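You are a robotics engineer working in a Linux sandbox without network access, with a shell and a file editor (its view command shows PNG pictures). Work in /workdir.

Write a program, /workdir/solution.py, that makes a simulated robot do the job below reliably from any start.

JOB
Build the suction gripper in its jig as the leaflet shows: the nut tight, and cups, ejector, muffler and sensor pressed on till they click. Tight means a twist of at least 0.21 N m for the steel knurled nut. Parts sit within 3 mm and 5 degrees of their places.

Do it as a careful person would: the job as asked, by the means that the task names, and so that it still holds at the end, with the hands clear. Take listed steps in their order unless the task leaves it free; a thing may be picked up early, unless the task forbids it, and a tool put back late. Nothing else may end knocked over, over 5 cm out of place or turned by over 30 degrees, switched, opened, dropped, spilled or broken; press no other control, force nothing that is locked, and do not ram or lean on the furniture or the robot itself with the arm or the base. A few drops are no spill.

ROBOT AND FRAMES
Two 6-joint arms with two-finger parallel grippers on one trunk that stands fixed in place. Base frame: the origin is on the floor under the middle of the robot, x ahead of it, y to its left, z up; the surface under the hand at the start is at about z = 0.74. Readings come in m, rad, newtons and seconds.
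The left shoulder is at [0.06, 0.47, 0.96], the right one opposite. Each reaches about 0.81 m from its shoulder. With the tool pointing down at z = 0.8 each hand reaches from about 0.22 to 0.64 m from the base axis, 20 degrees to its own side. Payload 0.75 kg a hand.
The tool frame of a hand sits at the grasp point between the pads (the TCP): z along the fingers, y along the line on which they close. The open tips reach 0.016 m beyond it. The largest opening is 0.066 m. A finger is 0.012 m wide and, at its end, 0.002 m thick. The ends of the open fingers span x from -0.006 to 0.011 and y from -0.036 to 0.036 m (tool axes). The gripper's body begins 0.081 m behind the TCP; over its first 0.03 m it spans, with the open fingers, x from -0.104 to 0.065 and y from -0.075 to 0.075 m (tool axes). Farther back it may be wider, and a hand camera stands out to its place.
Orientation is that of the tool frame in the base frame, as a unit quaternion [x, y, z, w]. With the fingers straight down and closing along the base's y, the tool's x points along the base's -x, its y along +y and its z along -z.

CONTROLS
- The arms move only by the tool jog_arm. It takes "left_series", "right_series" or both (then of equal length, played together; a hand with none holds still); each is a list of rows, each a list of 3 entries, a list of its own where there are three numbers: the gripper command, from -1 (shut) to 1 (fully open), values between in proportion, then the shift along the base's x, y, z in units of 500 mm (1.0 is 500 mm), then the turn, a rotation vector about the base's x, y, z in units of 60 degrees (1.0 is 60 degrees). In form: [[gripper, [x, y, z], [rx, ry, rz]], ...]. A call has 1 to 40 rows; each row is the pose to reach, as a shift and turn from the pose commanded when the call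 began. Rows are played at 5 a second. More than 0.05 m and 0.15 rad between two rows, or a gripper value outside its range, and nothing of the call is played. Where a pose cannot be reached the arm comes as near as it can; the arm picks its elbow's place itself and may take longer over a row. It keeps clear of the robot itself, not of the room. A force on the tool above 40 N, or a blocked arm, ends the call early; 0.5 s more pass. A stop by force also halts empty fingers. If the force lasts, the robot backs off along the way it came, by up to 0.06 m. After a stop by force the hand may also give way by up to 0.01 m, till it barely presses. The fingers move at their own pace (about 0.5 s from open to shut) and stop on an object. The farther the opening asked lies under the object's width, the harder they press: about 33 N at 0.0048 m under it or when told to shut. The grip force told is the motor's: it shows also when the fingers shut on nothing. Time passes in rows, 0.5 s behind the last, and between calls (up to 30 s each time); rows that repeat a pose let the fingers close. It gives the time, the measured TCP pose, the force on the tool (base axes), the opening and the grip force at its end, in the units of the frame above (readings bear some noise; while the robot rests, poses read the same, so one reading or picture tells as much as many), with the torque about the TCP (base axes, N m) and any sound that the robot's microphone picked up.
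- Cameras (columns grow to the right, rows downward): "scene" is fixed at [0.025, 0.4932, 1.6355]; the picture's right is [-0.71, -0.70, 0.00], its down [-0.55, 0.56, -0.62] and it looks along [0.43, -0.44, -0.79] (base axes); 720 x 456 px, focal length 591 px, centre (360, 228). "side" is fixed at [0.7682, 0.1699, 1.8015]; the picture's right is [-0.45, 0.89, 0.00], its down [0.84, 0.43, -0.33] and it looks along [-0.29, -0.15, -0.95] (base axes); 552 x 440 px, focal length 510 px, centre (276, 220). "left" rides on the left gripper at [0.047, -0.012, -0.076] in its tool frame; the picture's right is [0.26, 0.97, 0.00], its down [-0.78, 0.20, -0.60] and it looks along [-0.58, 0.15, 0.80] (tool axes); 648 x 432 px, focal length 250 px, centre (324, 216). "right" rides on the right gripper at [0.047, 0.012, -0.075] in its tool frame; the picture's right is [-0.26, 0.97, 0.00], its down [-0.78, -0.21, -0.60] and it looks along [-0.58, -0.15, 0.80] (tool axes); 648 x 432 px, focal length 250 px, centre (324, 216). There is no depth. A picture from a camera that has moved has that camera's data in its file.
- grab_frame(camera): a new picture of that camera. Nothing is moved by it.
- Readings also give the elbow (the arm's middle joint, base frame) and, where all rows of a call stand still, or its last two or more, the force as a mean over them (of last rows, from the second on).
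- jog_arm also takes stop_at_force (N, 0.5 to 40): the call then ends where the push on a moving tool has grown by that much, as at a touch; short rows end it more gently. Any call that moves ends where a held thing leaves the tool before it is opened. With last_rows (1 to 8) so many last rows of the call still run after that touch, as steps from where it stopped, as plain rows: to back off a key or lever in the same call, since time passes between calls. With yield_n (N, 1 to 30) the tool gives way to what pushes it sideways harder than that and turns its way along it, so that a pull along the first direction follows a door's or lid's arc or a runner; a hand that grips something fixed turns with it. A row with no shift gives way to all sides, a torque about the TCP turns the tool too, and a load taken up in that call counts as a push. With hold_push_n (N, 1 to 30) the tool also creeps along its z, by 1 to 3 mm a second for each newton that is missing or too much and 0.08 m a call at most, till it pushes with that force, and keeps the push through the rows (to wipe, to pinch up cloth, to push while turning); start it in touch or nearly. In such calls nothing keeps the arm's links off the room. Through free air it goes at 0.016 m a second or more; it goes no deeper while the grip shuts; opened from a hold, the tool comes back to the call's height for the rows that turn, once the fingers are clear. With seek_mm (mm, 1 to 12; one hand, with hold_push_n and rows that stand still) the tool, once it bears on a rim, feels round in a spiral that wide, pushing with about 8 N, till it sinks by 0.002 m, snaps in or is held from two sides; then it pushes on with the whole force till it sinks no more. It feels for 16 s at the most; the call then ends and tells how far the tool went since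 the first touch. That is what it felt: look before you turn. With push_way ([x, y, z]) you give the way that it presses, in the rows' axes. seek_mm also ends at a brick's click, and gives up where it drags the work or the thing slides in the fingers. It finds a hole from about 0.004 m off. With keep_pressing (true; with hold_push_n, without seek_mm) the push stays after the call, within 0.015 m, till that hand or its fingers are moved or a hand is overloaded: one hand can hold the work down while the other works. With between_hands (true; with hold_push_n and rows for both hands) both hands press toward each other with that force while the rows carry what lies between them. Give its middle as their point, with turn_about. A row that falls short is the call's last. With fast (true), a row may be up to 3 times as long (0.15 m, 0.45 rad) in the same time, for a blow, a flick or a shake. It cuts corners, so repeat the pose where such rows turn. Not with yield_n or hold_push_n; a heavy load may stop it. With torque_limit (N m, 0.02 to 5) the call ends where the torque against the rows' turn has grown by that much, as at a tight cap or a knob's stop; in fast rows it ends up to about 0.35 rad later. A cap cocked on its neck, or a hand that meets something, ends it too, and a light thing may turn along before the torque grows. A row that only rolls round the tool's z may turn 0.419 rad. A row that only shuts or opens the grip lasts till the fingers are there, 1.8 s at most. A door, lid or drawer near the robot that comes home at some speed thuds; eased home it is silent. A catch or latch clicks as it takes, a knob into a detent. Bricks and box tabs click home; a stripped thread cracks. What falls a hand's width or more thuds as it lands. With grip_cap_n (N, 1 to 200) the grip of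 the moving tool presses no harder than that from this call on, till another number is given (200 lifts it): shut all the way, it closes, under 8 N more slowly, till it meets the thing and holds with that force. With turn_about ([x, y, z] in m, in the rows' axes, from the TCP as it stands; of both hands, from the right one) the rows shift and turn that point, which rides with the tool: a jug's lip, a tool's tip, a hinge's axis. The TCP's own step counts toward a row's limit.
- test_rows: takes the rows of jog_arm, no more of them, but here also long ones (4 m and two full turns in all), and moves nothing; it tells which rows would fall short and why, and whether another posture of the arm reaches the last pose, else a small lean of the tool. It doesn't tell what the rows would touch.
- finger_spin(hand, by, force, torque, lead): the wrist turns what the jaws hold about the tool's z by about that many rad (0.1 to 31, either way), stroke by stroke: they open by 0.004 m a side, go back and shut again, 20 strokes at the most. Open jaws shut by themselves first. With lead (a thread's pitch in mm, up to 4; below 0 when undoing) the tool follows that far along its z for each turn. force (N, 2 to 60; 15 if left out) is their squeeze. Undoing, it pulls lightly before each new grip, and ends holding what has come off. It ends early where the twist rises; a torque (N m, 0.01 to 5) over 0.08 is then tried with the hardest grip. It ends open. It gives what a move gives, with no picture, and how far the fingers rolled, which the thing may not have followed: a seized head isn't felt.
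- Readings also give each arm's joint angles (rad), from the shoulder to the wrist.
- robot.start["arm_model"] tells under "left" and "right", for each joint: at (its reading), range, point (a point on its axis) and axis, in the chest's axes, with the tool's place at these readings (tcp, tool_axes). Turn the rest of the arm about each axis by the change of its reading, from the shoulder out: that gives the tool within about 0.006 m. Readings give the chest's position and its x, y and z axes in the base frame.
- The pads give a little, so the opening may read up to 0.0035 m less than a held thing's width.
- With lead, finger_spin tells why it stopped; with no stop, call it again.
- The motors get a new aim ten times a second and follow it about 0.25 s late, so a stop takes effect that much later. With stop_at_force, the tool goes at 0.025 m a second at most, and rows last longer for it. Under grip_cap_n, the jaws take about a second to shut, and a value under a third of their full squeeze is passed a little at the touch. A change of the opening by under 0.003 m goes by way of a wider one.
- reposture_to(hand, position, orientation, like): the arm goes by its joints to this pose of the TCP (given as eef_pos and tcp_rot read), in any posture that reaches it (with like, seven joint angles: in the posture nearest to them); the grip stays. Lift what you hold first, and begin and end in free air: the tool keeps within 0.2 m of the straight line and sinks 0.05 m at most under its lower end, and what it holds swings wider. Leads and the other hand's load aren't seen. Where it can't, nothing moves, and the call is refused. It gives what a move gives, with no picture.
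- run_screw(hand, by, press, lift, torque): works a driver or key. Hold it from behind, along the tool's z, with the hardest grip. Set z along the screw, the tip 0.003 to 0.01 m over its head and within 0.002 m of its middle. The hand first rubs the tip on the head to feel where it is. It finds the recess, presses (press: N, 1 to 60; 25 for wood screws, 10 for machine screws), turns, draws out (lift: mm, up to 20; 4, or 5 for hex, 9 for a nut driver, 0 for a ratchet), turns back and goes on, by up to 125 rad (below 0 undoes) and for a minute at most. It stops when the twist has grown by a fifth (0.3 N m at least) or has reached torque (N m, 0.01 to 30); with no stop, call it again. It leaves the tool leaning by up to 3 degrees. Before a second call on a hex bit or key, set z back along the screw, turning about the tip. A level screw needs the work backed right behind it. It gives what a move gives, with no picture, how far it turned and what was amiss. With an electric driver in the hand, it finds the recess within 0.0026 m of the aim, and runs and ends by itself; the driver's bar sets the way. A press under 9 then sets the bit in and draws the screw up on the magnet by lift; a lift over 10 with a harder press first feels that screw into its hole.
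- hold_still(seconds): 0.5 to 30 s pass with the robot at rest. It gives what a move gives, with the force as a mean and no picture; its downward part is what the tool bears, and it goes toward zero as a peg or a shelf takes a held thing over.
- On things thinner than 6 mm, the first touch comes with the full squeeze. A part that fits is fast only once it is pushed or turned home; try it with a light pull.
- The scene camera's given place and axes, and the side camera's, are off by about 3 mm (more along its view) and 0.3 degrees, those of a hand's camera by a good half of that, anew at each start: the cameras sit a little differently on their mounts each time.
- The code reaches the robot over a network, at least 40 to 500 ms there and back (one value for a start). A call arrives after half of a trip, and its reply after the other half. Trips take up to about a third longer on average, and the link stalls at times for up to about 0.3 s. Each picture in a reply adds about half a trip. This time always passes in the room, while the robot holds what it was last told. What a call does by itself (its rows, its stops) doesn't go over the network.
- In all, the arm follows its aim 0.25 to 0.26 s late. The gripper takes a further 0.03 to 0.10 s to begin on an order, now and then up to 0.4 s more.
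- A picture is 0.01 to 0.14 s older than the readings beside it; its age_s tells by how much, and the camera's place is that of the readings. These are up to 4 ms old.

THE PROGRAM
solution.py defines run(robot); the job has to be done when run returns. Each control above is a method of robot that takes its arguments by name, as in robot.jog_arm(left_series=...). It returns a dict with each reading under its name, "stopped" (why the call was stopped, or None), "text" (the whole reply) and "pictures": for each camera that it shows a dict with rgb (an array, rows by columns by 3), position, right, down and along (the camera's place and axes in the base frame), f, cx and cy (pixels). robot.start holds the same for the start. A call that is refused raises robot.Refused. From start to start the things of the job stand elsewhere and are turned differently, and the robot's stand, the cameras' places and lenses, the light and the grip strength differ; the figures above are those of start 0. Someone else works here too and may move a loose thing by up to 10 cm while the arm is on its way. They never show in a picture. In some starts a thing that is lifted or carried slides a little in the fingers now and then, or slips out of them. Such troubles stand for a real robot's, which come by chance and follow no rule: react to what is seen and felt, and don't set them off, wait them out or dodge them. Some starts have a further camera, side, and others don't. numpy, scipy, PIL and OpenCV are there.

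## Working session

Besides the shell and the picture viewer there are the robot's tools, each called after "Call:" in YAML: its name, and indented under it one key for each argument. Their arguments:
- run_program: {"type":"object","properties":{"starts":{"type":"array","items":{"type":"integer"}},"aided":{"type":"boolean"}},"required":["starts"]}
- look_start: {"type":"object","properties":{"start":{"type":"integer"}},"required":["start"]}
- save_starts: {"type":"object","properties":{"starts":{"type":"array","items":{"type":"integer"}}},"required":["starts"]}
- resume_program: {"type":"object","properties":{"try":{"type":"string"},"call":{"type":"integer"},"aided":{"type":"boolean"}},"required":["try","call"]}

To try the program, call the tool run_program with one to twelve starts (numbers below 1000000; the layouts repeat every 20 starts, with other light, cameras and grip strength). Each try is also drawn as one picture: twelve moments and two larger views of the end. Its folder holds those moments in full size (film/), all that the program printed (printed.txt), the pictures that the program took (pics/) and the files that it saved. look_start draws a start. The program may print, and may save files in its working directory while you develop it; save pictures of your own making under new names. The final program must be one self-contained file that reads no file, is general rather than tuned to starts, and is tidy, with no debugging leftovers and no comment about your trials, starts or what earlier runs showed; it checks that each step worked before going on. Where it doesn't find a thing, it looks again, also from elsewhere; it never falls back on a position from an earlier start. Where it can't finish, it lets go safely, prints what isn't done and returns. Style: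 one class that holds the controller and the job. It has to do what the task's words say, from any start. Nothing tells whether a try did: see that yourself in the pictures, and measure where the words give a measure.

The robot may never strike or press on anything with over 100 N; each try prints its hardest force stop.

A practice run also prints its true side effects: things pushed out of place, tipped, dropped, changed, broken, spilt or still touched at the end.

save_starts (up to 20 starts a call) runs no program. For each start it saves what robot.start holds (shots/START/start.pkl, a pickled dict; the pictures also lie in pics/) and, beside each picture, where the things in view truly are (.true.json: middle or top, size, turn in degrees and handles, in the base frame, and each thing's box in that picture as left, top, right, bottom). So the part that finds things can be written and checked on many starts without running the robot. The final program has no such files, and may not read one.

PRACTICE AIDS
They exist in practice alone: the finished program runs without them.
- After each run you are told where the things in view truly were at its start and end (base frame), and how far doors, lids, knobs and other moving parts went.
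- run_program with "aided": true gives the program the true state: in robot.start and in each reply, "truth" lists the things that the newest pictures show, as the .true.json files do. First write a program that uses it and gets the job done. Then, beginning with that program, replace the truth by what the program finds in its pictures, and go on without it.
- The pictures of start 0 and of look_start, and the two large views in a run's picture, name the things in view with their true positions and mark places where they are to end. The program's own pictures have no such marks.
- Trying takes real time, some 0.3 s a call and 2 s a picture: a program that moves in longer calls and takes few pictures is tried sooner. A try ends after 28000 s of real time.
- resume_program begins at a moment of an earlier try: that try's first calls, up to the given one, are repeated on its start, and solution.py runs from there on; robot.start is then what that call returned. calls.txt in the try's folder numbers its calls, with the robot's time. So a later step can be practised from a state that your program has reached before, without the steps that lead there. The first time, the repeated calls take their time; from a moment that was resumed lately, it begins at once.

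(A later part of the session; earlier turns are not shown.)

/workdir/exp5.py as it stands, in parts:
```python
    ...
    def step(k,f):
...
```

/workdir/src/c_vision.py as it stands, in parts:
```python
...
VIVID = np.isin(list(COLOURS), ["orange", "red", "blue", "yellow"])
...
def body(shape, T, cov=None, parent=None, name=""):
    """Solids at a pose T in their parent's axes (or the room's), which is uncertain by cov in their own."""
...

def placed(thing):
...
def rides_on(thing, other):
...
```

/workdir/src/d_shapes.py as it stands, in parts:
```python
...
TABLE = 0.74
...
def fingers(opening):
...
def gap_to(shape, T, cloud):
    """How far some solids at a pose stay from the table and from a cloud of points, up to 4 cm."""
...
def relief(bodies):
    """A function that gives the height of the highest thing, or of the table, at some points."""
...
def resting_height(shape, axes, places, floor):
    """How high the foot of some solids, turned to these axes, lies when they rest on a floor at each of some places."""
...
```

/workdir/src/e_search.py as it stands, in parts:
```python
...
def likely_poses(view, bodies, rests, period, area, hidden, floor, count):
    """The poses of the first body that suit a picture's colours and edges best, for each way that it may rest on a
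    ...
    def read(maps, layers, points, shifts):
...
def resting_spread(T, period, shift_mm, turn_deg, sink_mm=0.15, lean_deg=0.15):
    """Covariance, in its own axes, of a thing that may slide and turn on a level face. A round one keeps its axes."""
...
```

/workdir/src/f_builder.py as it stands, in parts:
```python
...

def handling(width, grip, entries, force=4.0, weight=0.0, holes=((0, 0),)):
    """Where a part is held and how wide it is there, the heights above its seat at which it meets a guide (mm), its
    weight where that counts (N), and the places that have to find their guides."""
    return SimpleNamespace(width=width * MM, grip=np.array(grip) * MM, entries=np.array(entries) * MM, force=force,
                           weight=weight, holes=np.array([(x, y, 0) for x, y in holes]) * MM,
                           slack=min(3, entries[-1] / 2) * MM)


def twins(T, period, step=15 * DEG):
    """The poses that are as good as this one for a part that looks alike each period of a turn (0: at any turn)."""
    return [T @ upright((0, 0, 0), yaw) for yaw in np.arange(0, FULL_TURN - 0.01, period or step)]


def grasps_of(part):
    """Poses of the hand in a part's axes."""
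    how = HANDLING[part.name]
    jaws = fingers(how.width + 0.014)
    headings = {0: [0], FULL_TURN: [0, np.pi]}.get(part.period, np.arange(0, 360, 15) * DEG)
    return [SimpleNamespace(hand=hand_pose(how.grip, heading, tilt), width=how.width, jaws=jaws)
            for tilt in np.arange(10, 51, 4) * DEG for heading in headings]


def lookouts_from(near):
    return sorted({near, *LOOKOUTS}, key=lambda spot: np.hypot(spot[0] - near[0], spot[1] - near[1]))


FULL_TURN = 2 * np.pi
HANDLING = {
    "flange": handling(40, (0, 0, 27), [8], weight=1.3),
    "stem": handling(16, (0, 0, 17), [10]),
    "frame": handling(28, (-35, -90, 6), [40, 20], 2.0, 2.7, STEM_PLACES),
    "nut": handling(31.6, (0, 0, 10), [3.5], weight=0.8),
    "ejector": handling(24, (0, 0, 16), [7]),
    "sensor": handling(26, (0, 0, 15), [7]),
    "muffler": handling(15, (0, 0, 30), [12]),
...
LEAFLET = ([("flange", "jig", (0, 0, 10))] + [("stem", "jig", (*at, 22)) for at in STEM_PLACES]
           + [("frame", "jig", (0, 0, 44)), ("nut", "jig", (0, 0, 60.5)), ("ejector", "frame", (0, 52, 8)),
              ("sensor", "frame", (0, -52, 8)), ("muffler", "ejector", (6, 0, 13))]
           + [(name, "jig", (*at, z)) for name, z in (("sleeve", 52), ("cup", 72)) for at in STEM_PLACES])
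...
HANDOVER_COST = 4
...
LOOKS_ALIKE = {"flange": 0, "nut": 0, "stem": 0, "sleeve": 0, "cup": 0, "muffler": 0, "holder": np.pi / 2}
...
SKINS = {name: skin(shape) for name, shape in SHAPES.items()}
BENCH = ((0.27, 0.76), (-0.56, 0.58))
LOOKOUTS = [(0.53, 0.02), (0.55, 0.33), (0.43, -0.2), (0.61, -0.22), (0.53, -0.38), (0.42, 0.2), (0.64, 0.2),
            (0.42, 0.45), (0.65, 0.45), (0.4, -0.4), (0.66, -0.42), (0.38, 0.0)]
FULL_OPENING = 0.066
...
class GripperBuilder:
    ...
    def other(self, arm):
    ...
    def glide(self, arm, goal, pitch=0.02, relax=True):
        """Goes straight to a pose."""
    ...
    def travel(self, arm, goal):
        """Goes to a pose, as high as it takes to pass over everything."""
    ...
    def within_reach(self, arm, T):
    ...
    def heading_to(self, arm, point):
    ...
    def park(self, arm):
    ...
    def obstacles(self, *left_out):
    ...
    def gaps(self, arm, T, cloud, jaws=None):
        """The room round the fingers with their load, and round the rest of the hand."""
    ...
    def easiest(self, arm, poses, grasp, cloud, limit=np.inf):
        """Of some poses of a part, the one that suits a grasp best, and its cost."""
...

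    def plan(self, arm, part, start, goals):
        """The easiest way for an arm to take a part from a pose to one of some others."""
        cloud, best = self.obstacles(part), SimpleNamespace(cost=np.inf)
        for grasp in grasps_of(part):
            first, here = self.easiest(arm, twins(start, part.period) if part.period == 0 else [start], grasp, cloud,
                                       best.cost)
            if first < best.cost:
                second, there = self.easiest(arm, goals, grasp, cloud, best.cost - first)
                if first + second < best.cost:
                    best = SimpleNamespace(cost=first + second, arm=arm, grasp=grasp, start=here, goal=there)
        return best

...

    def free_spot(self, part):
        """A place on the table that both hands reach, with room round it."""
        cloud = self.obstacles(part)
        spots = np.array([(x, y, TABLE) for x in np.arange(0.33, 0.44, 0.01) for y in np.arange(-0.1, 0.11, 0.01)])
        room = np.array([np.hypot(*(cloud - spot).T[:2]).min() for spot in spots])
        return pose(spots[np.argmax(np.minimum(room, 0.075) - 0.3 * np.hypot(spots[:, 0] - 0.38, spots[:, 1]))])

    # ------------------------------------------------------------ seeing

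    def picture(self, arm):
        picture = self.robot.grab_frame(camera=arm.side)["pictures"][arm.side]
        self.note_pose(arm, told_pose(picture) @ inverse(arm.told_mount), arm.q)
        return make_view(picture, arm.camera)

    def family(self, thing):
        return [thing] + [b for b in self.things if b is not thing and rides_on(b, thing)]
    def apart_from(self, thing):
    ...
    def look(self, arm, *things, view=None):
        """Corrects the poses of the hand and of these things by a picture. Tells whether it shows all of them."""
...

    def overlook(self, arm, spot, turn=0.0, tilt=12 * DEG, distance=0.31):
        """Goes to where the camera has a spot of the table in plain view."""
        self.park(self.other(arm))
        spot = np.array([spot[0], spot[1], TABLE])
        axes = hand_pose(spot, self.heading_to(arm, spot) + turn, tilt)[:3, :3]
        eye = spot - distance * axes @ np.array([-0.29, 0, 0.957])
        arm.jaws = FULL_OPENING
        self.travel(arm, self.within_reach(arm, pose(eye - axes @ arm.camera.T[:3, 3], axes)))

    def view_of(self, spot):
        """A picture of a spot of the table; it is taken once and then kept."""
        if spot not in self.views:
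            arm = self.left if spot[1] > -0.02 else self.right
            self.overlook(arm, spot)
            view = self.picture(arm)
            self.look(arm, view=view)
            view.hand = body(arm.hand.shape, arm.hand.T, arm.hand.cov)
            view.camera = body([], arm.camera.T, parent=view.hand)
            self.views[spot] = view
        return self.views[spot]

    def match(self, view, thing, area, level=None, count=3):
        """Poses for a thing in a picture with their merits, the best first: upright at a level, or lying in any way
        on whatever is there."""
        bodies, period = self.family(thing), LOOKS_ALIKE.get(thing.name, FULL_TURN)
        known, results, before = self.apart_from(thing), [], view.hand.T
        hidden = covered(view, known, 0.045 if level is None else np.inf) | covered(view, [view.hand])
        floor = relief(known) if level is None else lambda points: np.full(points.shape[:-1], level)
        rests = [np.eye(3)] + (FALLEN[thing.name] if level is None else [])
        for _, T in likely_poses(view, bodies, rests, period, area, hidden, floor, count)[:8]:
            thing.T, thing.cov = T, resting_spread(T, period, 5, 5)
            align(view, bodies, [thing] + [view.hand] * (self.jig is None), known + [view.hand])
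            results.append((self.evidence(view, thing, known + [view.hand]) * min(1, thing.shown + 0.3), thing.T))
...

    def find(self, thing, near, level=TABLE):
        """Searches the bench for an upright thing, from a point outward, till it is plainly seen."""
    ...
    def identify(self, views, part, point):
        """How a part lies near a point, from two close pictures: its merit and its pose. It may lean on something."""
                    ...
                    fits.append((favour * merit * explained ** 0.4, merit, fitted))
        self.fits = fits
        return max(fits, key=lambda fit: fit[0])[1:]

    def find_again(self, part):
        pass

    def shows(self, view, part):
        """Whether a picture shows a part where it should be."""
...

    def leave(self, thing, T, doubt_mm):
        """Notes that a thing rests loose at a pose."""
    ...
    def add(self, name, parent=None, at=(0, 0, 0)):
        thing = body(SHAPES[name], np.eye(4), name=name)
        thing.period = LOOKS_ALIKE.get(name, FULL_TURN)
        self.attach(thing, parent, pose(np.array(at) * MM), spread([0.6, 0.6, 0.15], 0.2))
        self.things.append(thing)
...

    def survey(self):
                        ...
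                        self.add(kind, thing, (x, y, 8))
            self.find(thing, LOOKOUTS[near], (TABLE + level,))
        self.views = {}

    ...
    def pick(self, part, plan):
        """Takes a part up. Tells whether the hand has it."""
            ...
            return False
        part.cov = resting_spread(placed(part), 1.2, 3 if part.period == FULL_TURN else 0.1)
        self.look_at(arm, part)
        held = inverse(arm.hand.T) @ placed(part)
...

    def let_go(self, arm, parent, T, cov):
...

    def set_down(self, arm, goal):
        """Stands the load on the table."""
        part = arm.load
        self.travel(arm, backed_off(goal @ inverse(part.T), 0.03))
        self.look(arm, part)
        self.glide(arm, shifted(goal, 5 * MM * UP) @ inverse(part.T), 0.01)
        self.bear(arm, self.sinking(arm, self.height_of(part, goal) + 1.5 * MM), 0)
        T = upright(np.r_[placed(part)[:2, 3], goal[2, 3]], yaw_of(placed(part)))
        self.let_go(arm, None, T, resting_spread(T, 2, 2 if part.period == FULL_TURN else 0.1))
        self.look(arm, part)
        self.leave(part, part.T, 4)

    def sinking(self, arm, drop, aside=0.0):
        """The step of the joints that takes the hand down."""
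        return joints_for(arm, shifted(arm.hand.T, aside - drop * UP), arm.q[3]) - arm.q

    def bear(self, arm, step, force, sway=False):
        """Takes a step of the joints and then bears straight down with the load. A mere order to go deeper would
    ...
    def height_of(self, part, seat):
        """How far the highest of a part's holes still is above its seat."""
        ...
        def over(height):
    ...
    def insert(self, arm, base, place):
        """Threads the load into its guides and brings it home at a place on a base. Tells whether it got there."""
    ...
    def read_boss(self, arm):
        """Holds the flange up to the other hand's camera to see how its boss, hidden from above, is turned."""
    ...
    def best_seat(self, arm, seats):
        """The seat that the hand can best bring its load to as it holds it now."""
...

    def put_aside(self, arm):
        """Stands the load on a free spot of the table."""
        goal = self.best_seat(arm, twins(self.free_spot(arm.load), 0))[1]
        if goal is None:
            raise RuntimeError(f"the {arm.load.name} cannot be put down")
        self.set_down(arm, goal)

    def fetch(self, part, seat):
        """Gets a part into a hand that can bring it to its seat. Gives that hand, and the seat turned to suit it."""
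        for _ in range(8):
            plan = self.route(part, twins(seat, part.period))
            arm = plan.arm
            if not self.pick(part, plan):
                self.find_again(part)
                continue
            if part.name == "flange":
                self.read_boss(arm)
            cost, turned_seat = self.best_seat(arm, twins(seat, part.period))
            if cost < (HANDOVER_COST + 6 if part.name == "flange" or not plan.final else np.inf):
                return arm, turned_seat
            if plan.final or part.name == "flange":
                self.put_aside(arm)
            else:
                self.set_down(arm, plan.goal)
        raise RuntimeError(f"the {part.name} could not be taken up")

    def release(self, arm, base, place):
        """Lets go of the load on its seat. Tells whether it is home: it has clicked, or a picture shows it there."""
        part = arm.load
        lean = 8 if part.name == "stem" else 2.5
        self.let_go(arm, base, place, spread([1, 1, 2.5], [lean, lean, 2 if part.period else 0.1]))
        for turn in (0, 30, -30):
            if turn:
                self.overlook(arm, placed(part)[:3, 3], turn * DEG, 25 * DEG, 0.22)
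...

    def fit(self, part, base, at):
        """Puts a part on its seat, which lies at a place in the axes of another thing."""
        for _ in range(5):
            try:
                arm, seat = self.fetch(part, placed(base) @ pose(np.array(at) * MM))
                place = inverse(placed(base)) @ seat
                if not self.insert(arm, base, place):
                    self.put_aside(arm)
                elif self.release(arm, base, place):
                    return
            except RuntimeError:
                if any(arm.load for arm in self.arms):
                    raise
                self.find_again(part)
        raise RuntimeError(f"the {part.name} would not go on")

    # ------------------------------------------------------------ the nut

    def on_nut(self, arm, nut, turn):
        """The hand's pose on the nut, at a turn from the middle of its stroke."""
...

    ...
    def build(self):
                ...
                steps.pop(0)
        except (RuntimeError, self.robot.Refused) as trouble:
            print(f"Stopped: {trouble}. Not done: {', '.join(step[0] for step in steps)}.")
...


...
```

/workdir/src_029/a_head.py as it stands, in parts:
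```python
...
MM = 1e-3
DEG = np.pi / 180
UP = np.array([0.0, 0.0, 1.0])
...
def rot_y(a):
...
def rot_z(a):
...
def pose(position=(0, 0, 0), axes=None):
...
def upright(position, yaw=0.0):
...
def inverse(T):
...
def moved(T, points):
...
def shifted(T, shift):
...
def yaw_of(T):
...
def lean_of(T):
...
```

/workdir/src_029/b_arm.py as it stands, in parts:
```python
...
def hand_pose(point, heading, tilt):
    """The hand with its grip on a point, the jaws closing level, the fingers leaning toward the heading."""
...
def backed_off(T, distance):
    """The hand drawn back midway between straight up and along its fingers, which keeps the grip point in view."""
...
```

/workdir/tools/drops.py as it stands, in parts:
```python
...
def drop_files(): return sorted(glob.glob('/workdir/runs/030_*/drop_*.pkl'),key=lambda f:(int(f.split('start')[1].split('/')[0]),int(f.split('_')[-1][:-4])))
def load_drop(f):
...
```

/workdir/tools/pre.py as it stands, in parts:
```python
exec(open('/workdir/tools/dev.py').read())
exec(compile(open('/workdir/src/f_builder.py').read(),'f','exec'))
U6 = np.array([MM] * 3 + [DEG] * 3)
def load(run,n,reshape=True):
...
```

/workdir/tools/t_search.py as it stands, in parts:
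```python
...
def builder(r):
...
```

View /workdir/v/a.png

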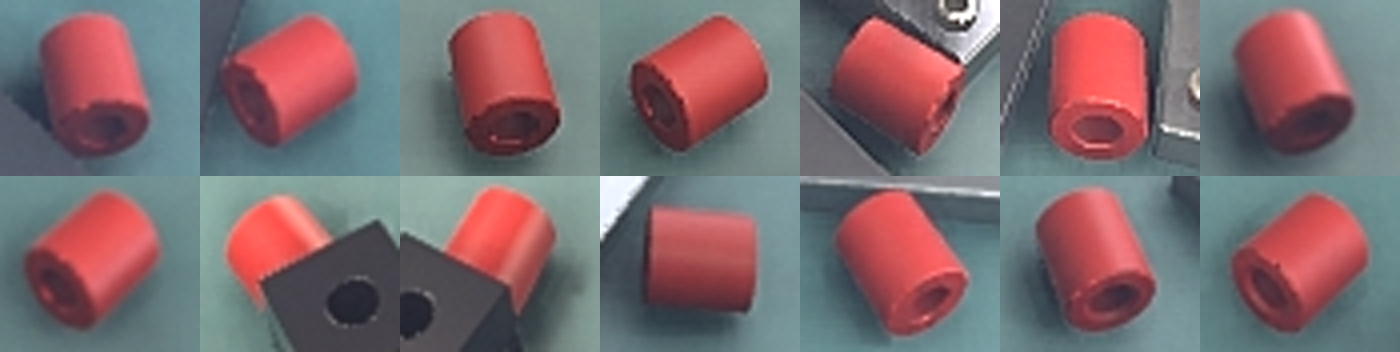

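```bash
cd /workdir && python3 - <<'EOF'
def rep(a,b):
    global s
    assert s.count(a)==1,(s.count(a),a); s=s.replace(a,b)
def between(a,b,new):
    global s
    i=s.index(a); j=s.index(b,i); s=s[:i]+new+s[j:]
p='src/f_builder.py'; s=open(p).read()
between('def handling(','def twins(','''def handling(width, grip, entries, force=4.0, weight=0.0, holes=((0, 0),), ends=None):
    """Where a part is held and how wide it is there, the heights above its seat at which it meets a guide (mm), its
    weight where that counts (N), the places that have to find their guides, and the ends by which it is held when
    it lies on its side."""
    return SimpleNamespace(width=width * MM, grip=np.array(grip) * MM, entries=np.array(entries) * MM, force=force,
                           weight=weight, holes=np.array([(x, y, 0) for x, y in holes]) * MM,
                           slack=min(3, entries[-1] / 2) * MM, ends=ends and np.array(ends) * MM)


def stands(T):
    return lean_of(T) < 25 * DEG


def middle_of(part, T):
    return moved(T, (SKINS[part.name].min(0) + SKINS[part.name].max(0)) / 2)


''')
between('def grasps_of(','def lookouts_from','''def grasps_of(part, T, floor):
    """Poses of the hand in the axes of a part that rests at T: from above if it stands, else from all round. The
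    fingertips stay off what it rests on."""
    how, grasps = HANDLING[part.name], []
    headings = {0: [0], FULL_TURN: [0, np.pi]}.get(part.period, np.arange(0, 360, 15) * DEG)
    holds = [(how.grip, how.width, headings if stands(T) else [0, np.pi])]
    if how.ends is not None and not stands(T):
        holds.append((how.grip + [how.ends.mean(), 0, 0], np.ptp(how.ends), [np.pi / 2, -np.pi / 2]))
    for grip, width, headings in holds:
        jaws, nearly_shut = fingers(width + 0.014), fingers(width + 0.004)
        tips = np.array([(x, y * (width / 2 + gap), 0.016) for x in (-MM, 9 * MM) for y in (1, -1) for gap in (0, 0.008)])
        for tilt in (np.arange(10, 51, 4) if stands(T) else np.arange(-180, 180, 5)) * DEG:
            for hand in (T @ hand_pose(grip, heading, tilt) for heading in headings):
                lift = (floor(moved(hand, tips)) - moved(hand, tips)[:, 2]).max() + 1.5 * MM
                hand = shifted(hand, lift * UP * (0 < lift < 6 * MM))
                if stands(T) or (hand[2, 2] < -0.45 and abs(hand[2, 1]) < 0.3
                                 and gap_to(nearly_shut, hand, moved(T, SKINS[part.name])) > 0):
                    grasps.append(SimpleNamespace(hand=inverse(T) @ hand, width=width, jaws=jaws))
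    return grasps


''')
rep('"ejector": handling(24, (0, 0, 16), [7]),','"ejector": handling(24, (0, 0, 16), [7], ends=(-31, 18.6)),')
rep('"sensor": handling(26, (0, 0, 15), [7]),','"sensor": handling(26, (0, 0, 15), [7], ends=(-18, 18)),')
rep('''BENCH = ((0.27, 0.76), (-0.56, 0.58))''','''BENCH = ((0.22, 0.76), (-0.62, 0.62))
FREE_SPOTS = [(0.38, 0.0), (0.36, 0.14), (0.36, -0.14)]''')
rep('''(0.66, -0.42), (0.38, 0.0)]''','''(0.66, -0.42), (0.33, 0.0), (0.32, 0.25), (0.32, -0.25)]''')
between('    def plan(self, arm','    # ------------------------------------------------------------ seeing','''    def plan(self, part, start, goals):
        """The easiest way for either arm to take a part from a pose to one of some others."""
        cloud, best = self.obstacles(part), SimpleNamespace(cost=np.inf)
        starts = twins(start, 0) if part.period == 0 and abs(start[2, 2]) > 0.9 else [start]
        for grasp in grasps_of(part, start, relief(self.apart_from(part))):
            for arm in self.arms:
                first, here = self.easiest(arm, starts, grasp, cloud, best.cost)
                if first < best.cost:
                    second, there = self.easiest(arm, goals, grasp, cloud, best.cost - first)
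                    if first + second < best.cost:
                        best = SimpleNamespace(cost=first + second, arm=arm, grasp=grasp, start=here, goal=there)
        return best

    def route(self, part, seats):
        """The first move on the easiest way to a seat: straight there, or to where the other hand can take over. A
        fallen part is stood on the table, or first laid where and how it can be stood up."""
        start, spots = placed(part), self.free_spots(part)
        if stands(start):
            goals, enough = seats, HANDOVER_COST + 2
            rests = [twins(spots[0], 0)] if part.period == 0 else [[T] for T in twins(spots[0], 0, 30 * DEG)]
        else:
            goals, enough = [T for spot in spots for T in twins(spot, 0)], 3 * HANDOVER_COST
            axes = start[:3, :3] if lean_of(start) < 100 * DEG else rot_y((35 if part.name == "flange" else 90) * DEG)
            rests = [[self.laid(part, T[:3, :3] @ axes, T[:3, 3])] for spot in spots for T in twins(spot, 0, 45 * DEG)]
        best = self.plan(part, start, goals)
        best.final = stands(start)
        if best.cost > enough:
            for first in sorted((self.plan(part, start, poses) for poses in rests), key=lambda plan: plan.cost):
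                if first.cost + HANDOVER_COST + 1 < best.cost:
                    first.cost += HANDOVER_COST + self.plan(part, first.goal, goals).cost
                    first.final = False
                    best = min(best, first, key=lambda plan: plan.cost)
        if not np.isfinite(best.cost):
            raise RuntimeError(f"no hand can bring the {part.name} to its place")
        return best

    def free_spots(self, part):
        """Places on the table with room round them; both hands reach the first."""
        cloud, spots = self.obstacles(part), []
        for middle in FREE_SPOTS:
            shifts = np.array([(x, y) for x in np.arange(-0.06, 0.061, 0.01) for y in np.arange(-0.1, 0.11, 0.01)])
            room = np.array([np.hypot(*(cloud[:, :2] - middle - shift).T).min() for shift in shifts])
            best = np.argmax(np.minimum(room, 0.075) - 0.3 * np.hypot(*shifts.T))
            spots.append(pose([*(middle + shifts[best]), TABLE]))
        return spots

    def laid(self, part, axes, point):
        """The pose of a part that is turned to these axes and rests on whatever is under a point."""
        place = point - middle_of(part, pose(axes=axes))
        return pose([*place[:2], resting_height(part.shape, axes, place, relief(self.apart_from(part)))], axes)

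''')
between('    def overlook(self','    def match(self','''    def overlook(self, arm, spot, turn=0.0, tilt=12 * DEG, distance=0.31):
        """Goes to where the camera has a spot in plain view; if that is near the shoulder, from right above."""
        self.park(self.other(arm))
        spot, cloud = np.r_[spot, TABLE][:3], self.obstacles()
        tilt = min(tilt, (np.hypot(*(spot - arm.shoulder)[:2]) - 0.3) / distance - 17 * DEG)
        axes = hand_pose(spot, self.heading_to(arm, spot) + turn, tilt)[:3, :3]
        for further in np.arange(0, 0.11, 0.02):
            eye = spot - (distance + further) * axes @ np.array([-0.29, 0, 0.957])
            goal = self.within_reach(arm, pose(eye - axes @ arm.camera.T[:3, 3], axes))
            if min(self.gaps(arm, goal, cloud, fingers(FULL_OPENING))) > 0.02:
                break
        arm.jaws = FULL_OPENING
        self.travel(arm, goal)

    def view_at(self, spot, *stance):
        """A picture of a spot, by the nearer hand, that keeps the pose from which it was taken."""
        arm = self.left if spot[1] > -0.02 else self.right
        self.overlook(arm, spot, *stance)
        view = self.picture(arm)
        self.look(arm, view=view)
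        view.hand = body(arm.hand.shape, arm.hand.T, arm.hand.cov)
        view.camera = body([], arm.camera.T, parent=view.hand)
        return view

    def view_of(self, spot):
        if spot not in self.views:
            self.views[spot] = self.view_at(spot)
        return self.views[spot]

''')
rep('''        for _, T in likely_poses(view, bodies, rests, period, area, hidden, floor, count)[:8]:
''','''        poses = [T for _, T in likely_poses(view, bodies, rests, period, area, hidden, floor, count)[:8]]
        if thing.seat is not None and all(low < at < high for at, (low, high) in zip(thing.seat[:2, 3], area)):
            poses.append(thing.seat)
        for T in poses:
''')
rep('''        self.fits = fits
''','')
between('    def find_again(','    def shows(','''    def search(self, part):
        """Searches the bench for a part that may have fallen, and looks closely at what resembles it most."""
        sure = 0.45 if VIVID[part.shape[0].stuff] else 0.55
        best, leads, followed = (0.42, None), [], list(part.mistaken)
        for spot in lookouts_from((part.T[0, 3] - 0.04, part.T[1, 3])) + [None] * 3:
            if spot:
                leads += [(merit, middle_of(part, T)) for merit, T in self.match(self.view_of(spot), part, BENCH)]
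            leads = [(merit, point) for merit, point in leads
                     if merit > 0.28 and min(np.hypot(*(point - arm.shoulder)[:2]) for arm in self.arms) < 0.73
                     and all(np.linalg.norm(point - other) > 0.02 for other in followed)]
            if leads:
                followed.append(max(leads, key=lambda lead: lead[0])[1])
                views = [self.view_at(followed[-1], turn * DEG, 20 * DEG, 0.21) for turn in (-30, 30)]
                best = max(best, self.identify(views, part, followed[-1]), key=lambda result: result[0])
            if best[0] > sure:
                break
        if best[1] is None:
            raise LookupError(f"the {part.name} was not found")
        if best[0] <= sure:
            part.mistaken.append(middle_of(part, best[1]))
        return best[1]

    def find_again(self, part):
        """Searches for a part that is not where it was: first for what it stood in, then for the part itself."""
        self.views, stand = {}, part.parent
        if stand is not None and not rides_on(stand, self.jig):
            self.find(stand, tuple(placed(stand)[:2, 3]))
            if self.shows(self.view_of(tuple(placed(part)[:2, 3])), part):
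                return
        part.period = LOOKS_ALIKE.get(part.name, FULL_TURN)
        self.leave(part, self.laid(part, placed(part)[:3, :3], middle_of(part, placed(part))), 5)
        self.things = self.apart_from(part)
        try:
            T = self.search(part)
        finally:
            self.things.append(part)
        if part.period == 0 and abs(T[2, 2]) < 0.9:
            T = T @ upright((0, 0, 0), np.arctan2(-T[2, 1], -T[2, 0]))
        self.leave(part, T, 4)

''')
rep('''        thing.period = LOOKS_ALIKE.get(name, FULL_TURN)
''','''        thing.period, thing.seat, thing.mistaken = LOOKS_ALIKE.get(name, FULL_TURN), None, []
''')
rep('''            self.find(thing, LOOKOUTS[near], (TABLE + level,))
''','''            self.find(thing, LOOKOUTS[near], TABLE + level)
            if name == "frame":
                self.leave(self.add("stand"), shifted(thing.T, -level * UP), 2)
''')
rep('''        part.cov = resting_spread(placed(part), 1.2, 3 if part.period == FULL_TURN else 0.1)
''','''        loose = (1, 2) if lean_of(placed(part)) > 3 * DEG else ()
        part.cov = resting_spread(placed(part), part.period == FULL_TURN, 1.2, 3, *loose)
''')
between('    def set_down(self','    def sinking(','''    def set_down(self, arm, goal):
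        """Stands or lays the load on the table."""
        part = arm.load
        self.travel(arm, backed_off(goal @ inverse(part.T), 0.03))
        self.look(arm, part)
        self.glide(arm, shifted(goal, 5 * MM * UP) @ inverse(part.T), 0.01)
        for depth in np.array([1.5, 3.5, 5.5]) * MM:
            self.bear(arm, self.sinking(arm, self.height_of(part, goal) + depth), 0)
            if self.height_of(part, goal) > 0.6 * MM - depth:
                break
        T = pose([*placed(part)[:2, 3], goal[2, 3]], rot_z(yaw_of(placed(part) @ inverse(goal))) @ goal[:3, :3])
        self.let_go(arm, None, T, resting_spread(T, part.period == FULL_TURN, 2, 2))
        self.look(arm, part)
        self.leave(part, part.T, 4)

''')
between('    def put_aside(self','    def release(','''    def put_aside(self, arm):
        """Stands the load on a free spot of the table; failing that, lays it there as it hangs."""
        part, spots = arm.load, self.free_spots(arm.load)
        for axes in (np.eye(3), placed(part)[:3, :3]):
            goals = [self.laid(part, T[:3, :3] @ axes, T[:3, 3]) for spot in spots for T in twins(spot, 0)]
            goal = self.best_seat(arm, goals)[1]
            if goal is not None:
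                return self.set_down(arm, goal)
        raise RuntimeError(f"the {part.name} cannot be put down")

    def fetch(self, part):
        """Takes a part up. Gives the hand and the seat turned to suit it, or else makes a move toward that."""
        plan = self.route(part, twins(part.seat, part.period))
        arm, fallen = plan.arm, not stands(placed(part))
        if not self.pick(part, plan):
            raise RuntimeError(f"the {part.name} was not where it should be")
        if fallen:
            self.set_down(arm, plan.goal)
            if not stands(plan.goal):
                self.find_again(part)
            return None, None
        if part.name == "flange":
            self.read_boss(arm)
        cost, seat = self.best_seat(arm, twins(part.seat, part.period))
        if cost < (HANDOVER_COST + 6 if part.name == "flange" or not plan.final else np.inf):
            return arm, seat
        if plan.final or part.name == "flange":
            self.put_aside(arm)
        else:
            self.set_down(arm, plan.goal)
        return None, None

''')
between('    def fit(self, part','    # ------------------------------------------------------------ the nut','''    def fit(self, part, base, at):
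        """Puts a part on its seat, which lies at a place in the axes of another thing."""
        part.seat = placed(base) @ pose(np.array(at) * MM)
        for _ in range(14):
            try:
                arm, seat = self.fetch(part)
                if arm:
                    place = inverse(placed(base)) @ seat
                    if not self.insert(arm, base, place):
                        self.put_aside(arm)
                    elif self.release(arm, base, place):
                        return
            except RuntimeError:
                if any(arm.load for arm in self.arms):
                    raise
                self.find_again(part)
        raise RuntimeError(f"the {part.name} would not go on")

''')
rep('''except (RuntimeError, self.robot.Refused) as trouble''','''except (RuntimeError, LookupError, self.robot.Refused) as trouble''')
open(p,'w').write(s)
EOF
cat > tools/t_route.py <<'EOF'
import sys; A=sys.argv[1:]; __name__='x'
exec(open('/workdir/tools/t_search.py').read())
base=pickle.load(open('runs/029_start4/cp_42.pkl' if os.path.exists('runs/029_start4/cp_42.pkl') else glob.glob('runs/029_start4/cp_4?.pkl')[0],'rb'))['state']
def prepared(r):
    b,part=builder(r)
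    for k in ('arms','left','right'): setattr(b,k,base[k])
    if not os.path.exists(f'/tmp/id_{r["tag"]}.pkl'):
        spot=r['spot']; part.seat=None; m,T=b.identify(r['vs'][1:],part,spot); pickle.dump(dict(res=[(m,T)],m=m,T=T),open(f'/tmp/id_{r["tag"]}.pkl','wb'))
    T=pickle.load(open(f'/tmp/id_{r["tag"]}.pkl','rb'))['T']
    if part.period==0 and abs(T[2,2])<0.9: T=T@upright((0,0,0),np.arctan2(-T[2,1],-T[2,0]))
    b.leave(part,T,4); step=[s for s in LEAFLET if s[0]==part.name][-1]
    at={'ejector':(0,52,52),'sensor':(0,-52,52),'muffler':(6,52,65)}.get(part.name,step[2]); part.seat=b.jig.T@pose(np.array(at)*MM); return b,part
if A and A[0] in '01':
  for f in drop_files()[int(A[0])::2]:
    r=load_drop(f)
    if len(A)>1 and r['name'] not in A and r['tag'] not in A: continue
    b,part=prepared(r); T=part.T; t0=time.time()
    try:
        p=b.route(part,twins(part.seat,part.period)); H=[X@p.grasp.hand for X in (p.start,p.goal)]
        s=f"{p.arm.side[0]} {p.cost:.1f} {'final' if p.final else 'relay' if stands(T) else 'stand' if stands(p.goal) else 'LAY'} tilt {[int(np.arcsin(-h[2,0])/DEG) for h in H]}"
    except RuntimeError as e: s='NONE'
    print(r['tag'],r['name'],(middle_of(part,T)*1e3).astype(int),int(lean_of(T)/DEG),s,f'{time.time()-t0:.0f}s',flush=True)
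EOF
cat > tools/tr.sh <<'EOF'
export OMP_NUM_THREADS=1; (timeout 560 python3 tools/t_route.py 0 "$@" > /tmp/s0.txt 2>&1 & timeout 560 python3 tools/t_route.py 1 "$@" > /tmp/s1.txt 2>&1; wait); sort -k2,2 -k1,1n /tmp/s0.txt /tmp/s1.txt | sed -E 's/ +/ /g; s/\[ /[/'
EOF
chmod +x tools/tr.sh; tools/tr.sh | paste - -
```

```text
 ~~~~~~~~^^^	 ~^^^^^^^^
 File "/workdir/tools/t_route.py", line 17, in <module>	 File "/workdir/tools/t_route.py", line 8, in prepared
KeyError: 'spot'	Traceback (most recent call last):
 b,part=prepared(r); T=part.T; t0=time.time()	0:118 cup [458 -142 753] 71 NONE 4s
1:123 cup [380 -2 756] 0 l 0.5 final tilt [17, 18] 0s	2:148 cup [524 -220 754] 79 r 6.8 stand tilt [-29, 49] 1s
3:259 cup [444 153 756] 179 l 24.8 LAY tilt [-34, 54] 108s	3:326 cup [548 174 756] 56 l 2.7 stand tilt [-31, 24] 1s
5:1803 cup [392 24 756] 0 l 0.5 final tilt [17, 18] 0s	5:256 cup [385 15 756] 0 l 0.4 final tilt [17, 18] 0s
7:301 cup [527 188 758] 85 l 11.8 LAY tilt [14, 14] 26s	7:345 cup [446 121 756] 0 l 0.4 final tilt [14, 14] 0s
9:270 cup [452 192 756] 0 l 0.4 final tilt [14, 14] 0s	9:329 cup [362 201 756] 179 l 20.0 LAY tilt [49, -39] 92s
14:287 cup [389 33 756] 0 l 0.4 final tilt [14, 13] 0s	14:373 cup [381 234 765] 0 l 0.4 final tilt [14, 14] 0s
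15:223 cup [461 300 764] 0 l 0.4 final tilt [14, 14] 0s	16:119 cup [489 -347 755] 83 r 7.3 stand tilt [-38, 45] 1s
18:291 cup [321 82 756] 179 l 19.5 LAY tilt [49, -39] 106s	7:322 ejector [403 -129 752] 0 r 10.8 relay tilt [10, 9] 2s
9:310 ejector [389 2 752] 0 l 5.5 final tilt [26, 26] 0s	14:309 ejector [378 -19 752] 0 l 5.3 final tilt [26, 25] 0s
18:331 ejector [394 -10 752] 0 l 4.9 final tilt [26, 26] 0s	0:139 flange [413 -89 771] 0 l 2.8 final tilt [37, 37] 0s
1:363 flange [388 -126 771] 0 l 4.5 final tilt [38, 38] 0s	2:108 flange [469 39 781] 0 l 2.4 final tilt [34, 34] 0s
15:140 flange [468 37 781] 0 l 2.1 final tilt [34, 34] 0s	16:138 flange [289 -149 771] 0 r 6.9 final tilt [41, 42] 1s
0:282 frame [544 23 778] 0 r 4.2 final tilt [25, 25] 0s	1:384 frame [515 2 772] 7 r 3.1 final tilt [20, 22] 0s
2:253 frame [579 -263 761] 0 r 1.9 final tilt [17, 18] 0s	15:245 frame [528 84 767] 10 r 7.1 final tilt [38, 30] 1s
16:220 frame [602 -32 760] 8 r 3.7 final tilt [25, 34] 0s	3:302 muffler [398 33 747] 90 r 8.3 stand tilt [45, -44] 2s
7:280 muffler [567 -245 747] 89 r 16.4 LAY tilt [0, 0] 27s	9:353 muffler [576 -236 747] 89 r 10.5 stand tilt [44, -44] 1s
14:330 muffler [509 -343 747] 89 r 8.4 stand tilt [44, -44] 1s	3:384 nut [500 -229 747] 0 r 6.6 final tilt [38, 38] 1s
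5:276 nut [476 -214 747] 0 r 5.8 final tilt [30, 29] 0s	7:383 nut [501 -204 747] 179 r 22.0 LAY tilt [50, -39] 65s
9:413 nut [477 -140 747] 0 r 6.7 final tilt [38, 37] 1s	14:412 nut [441 12 747] 0 l 3.0 final tilt [29, 30] 1s
18:393 nut [486 -28 757] 0 l 2.8 final tilt [37, 38] 1s	 spot=r['spot']; part.seat=None; m,T=b.identify(r['vs'][1:],part,spot); pickle.dump(dict(res=[(m,T)],m=m,T=T),open(f'/tmp/id_{r["tag"]}.pkl','wb'))
3:403 sensor [394 -23 752] 0 r 6.2 final tilt [30, 30] 1s	5:296 sensor [409 -70 752] 0 r 4.8 final tilt [26, 26] 0s
0:263 sleeve [512 -31 759] 0 l 4.6 final tilt [34, 33] 1s	1:165 sleeve [457 204 748] 90 l 13.8 LAY tilt [-5, -5] 22s
2:234 sleeve [479 -36 759] 0 l 2.9 final tilt [34, 33] 0s	3:345 sleeve [481 215 758] 0 l 0.3 final tilt [14, 13] 0s
3:364 sleeve [468 198 758] 0 l 0.3 final tilt [14, 13] 0s	5:1783 sleeve [295 31 748] 90 r 12.0 stand tilt [55, -35] 1s
5:1821 sleeve [474 156 748] 90 NONE 5s	7:258 sleeve [464 86 759] 0 l 1.2 final tilt [18, 18] 0s
7:364 sleeve [276 295 748] 90 l 7.8 stand tilt [-35, 54] 0s	9:373 sleeve [455 109 749] 0 l 0.6 final tilt [14, 13] 0s
9:392 sleeve [456 163 749] 0 l 0.4 final tilt [14, 14] 0s	14:352 sleeve [565 135 801] 0 l 1.0 final tilt [26, 26] 0s
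14:431 sleeve [424 103 749] 0 l 0.3 final tilt [14, 14] 0s	15:118 sleeve [399 -203 748] 90 r 16.6 LAY tilt [10, 10] 20s
16:199 sleeve [400 23 749] 0 l 0.4 final tilt [14, 14] 0s	18:310 sleeve [447 96 748] 93 l 16.1 LAY tilt [-21, -21] 35s
18:351 sleeve [611 178 748] 90 l 15.8 LAY tilt [24, 24] 19s	0:181 stem [563 -64 802] 0 r 7.5 relay tilt [26, 26] 1s
0:221 stem [392 42 747] 89 l 9.2 stand tilt [49, -39] 1s	0:58 stem [494 229 747] 91 l 14.0 stand tilt [46, -44] 26s
0:78 stem [523 132 757] 91 NONE 4s	1:146 stem [529 185 746] 90 l 16.7 LAY tilt [20, 20] 24s
1:185 stem [544 246 779] 0 l 1.1 final tilt [10, 10] 0s	1:82 stem [535 -112 751] 103 r 15.6 stand tilt [-43, 60] 20s
2:170 stem [404 113 747] 91 l 8.8 stand tilt [51, -39] 2s	2:191 stem [479 154 747] 91 NONE 3s
2:62 stem [380 129 744] 96 l 13.1 stand tilt [-36, 59] 27s	2:84 stem [532 82 757] 89 l 16.8 LAY tilt [20, 20] 24s
15:182 stem [507 -7 757] 89 r 15.5 LAY tilt [25, 25] 18s	15:204 stem [487 130 822] 3 l 1.2 final tilt [11, 13] 0s
15:59 stem [536 190 748] 89 l 13.8 LAY tilt [0, 0] 26s	15:78 stem [521 135 781] 0 l 2.0 final tilt [13, 13] 1s
16:158 stem [526 245 779] 0 l 0.9 final tilt [10, 9] 0s	16:178 stem [563 167 748] 109 l 15.9 LAY tilt [-24, -4] 23s
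16:57 stem [318 -19 747] 91 r 17.1 LAY tilt [13, 13] 37s	16:78 stem [578 351 779] 0 l 1.0 final tilt [10, 9] 0s
```

```bash
cd /workdir; ls; wc -l src/*.py tools/*.py
```

```text
exp1.py
exp2.py
exp3.py
exp4.py
exp5.py
exp6.py
exp7.py
exp8.py
pics
runs
shots
solution.py
src
src_029
start0
tools
v
    88 src/a_head.py
   121 src/b_arm.py
   346 src/c_vision.py
   169 src/d_shapes.py
   177 src/e_search.py
   990 src/f_builder.py
    50 tools/base.py
     6 tools/build.py
    19 tools/dev.py
   132 tools/devtail.py
    60 tools/dimfit.py
    23 tools/dims.py
    30 tools/dims2.py
     9 tools/drops.py
    28 tools/err.py
    55 tools/fing.py
    68 tools/fit_all.py
    21 tools/fit_jig.py
    22 tools/fit_lag.py
    56 tools/fit_tip.py
    14 tools/geo.py
    20 tools/kin.py
    56 tools/mock.py
    10 tools/mont.py
    16 tools/plot.py
    14 tools/pre.py
    13 tools/show.py
    21 tools/stat.py
    22 tools/t_route.py
    33 tools/t_search.py
    11 tools/t_show.py
    13 tools/truthw.py
  2713 total
```

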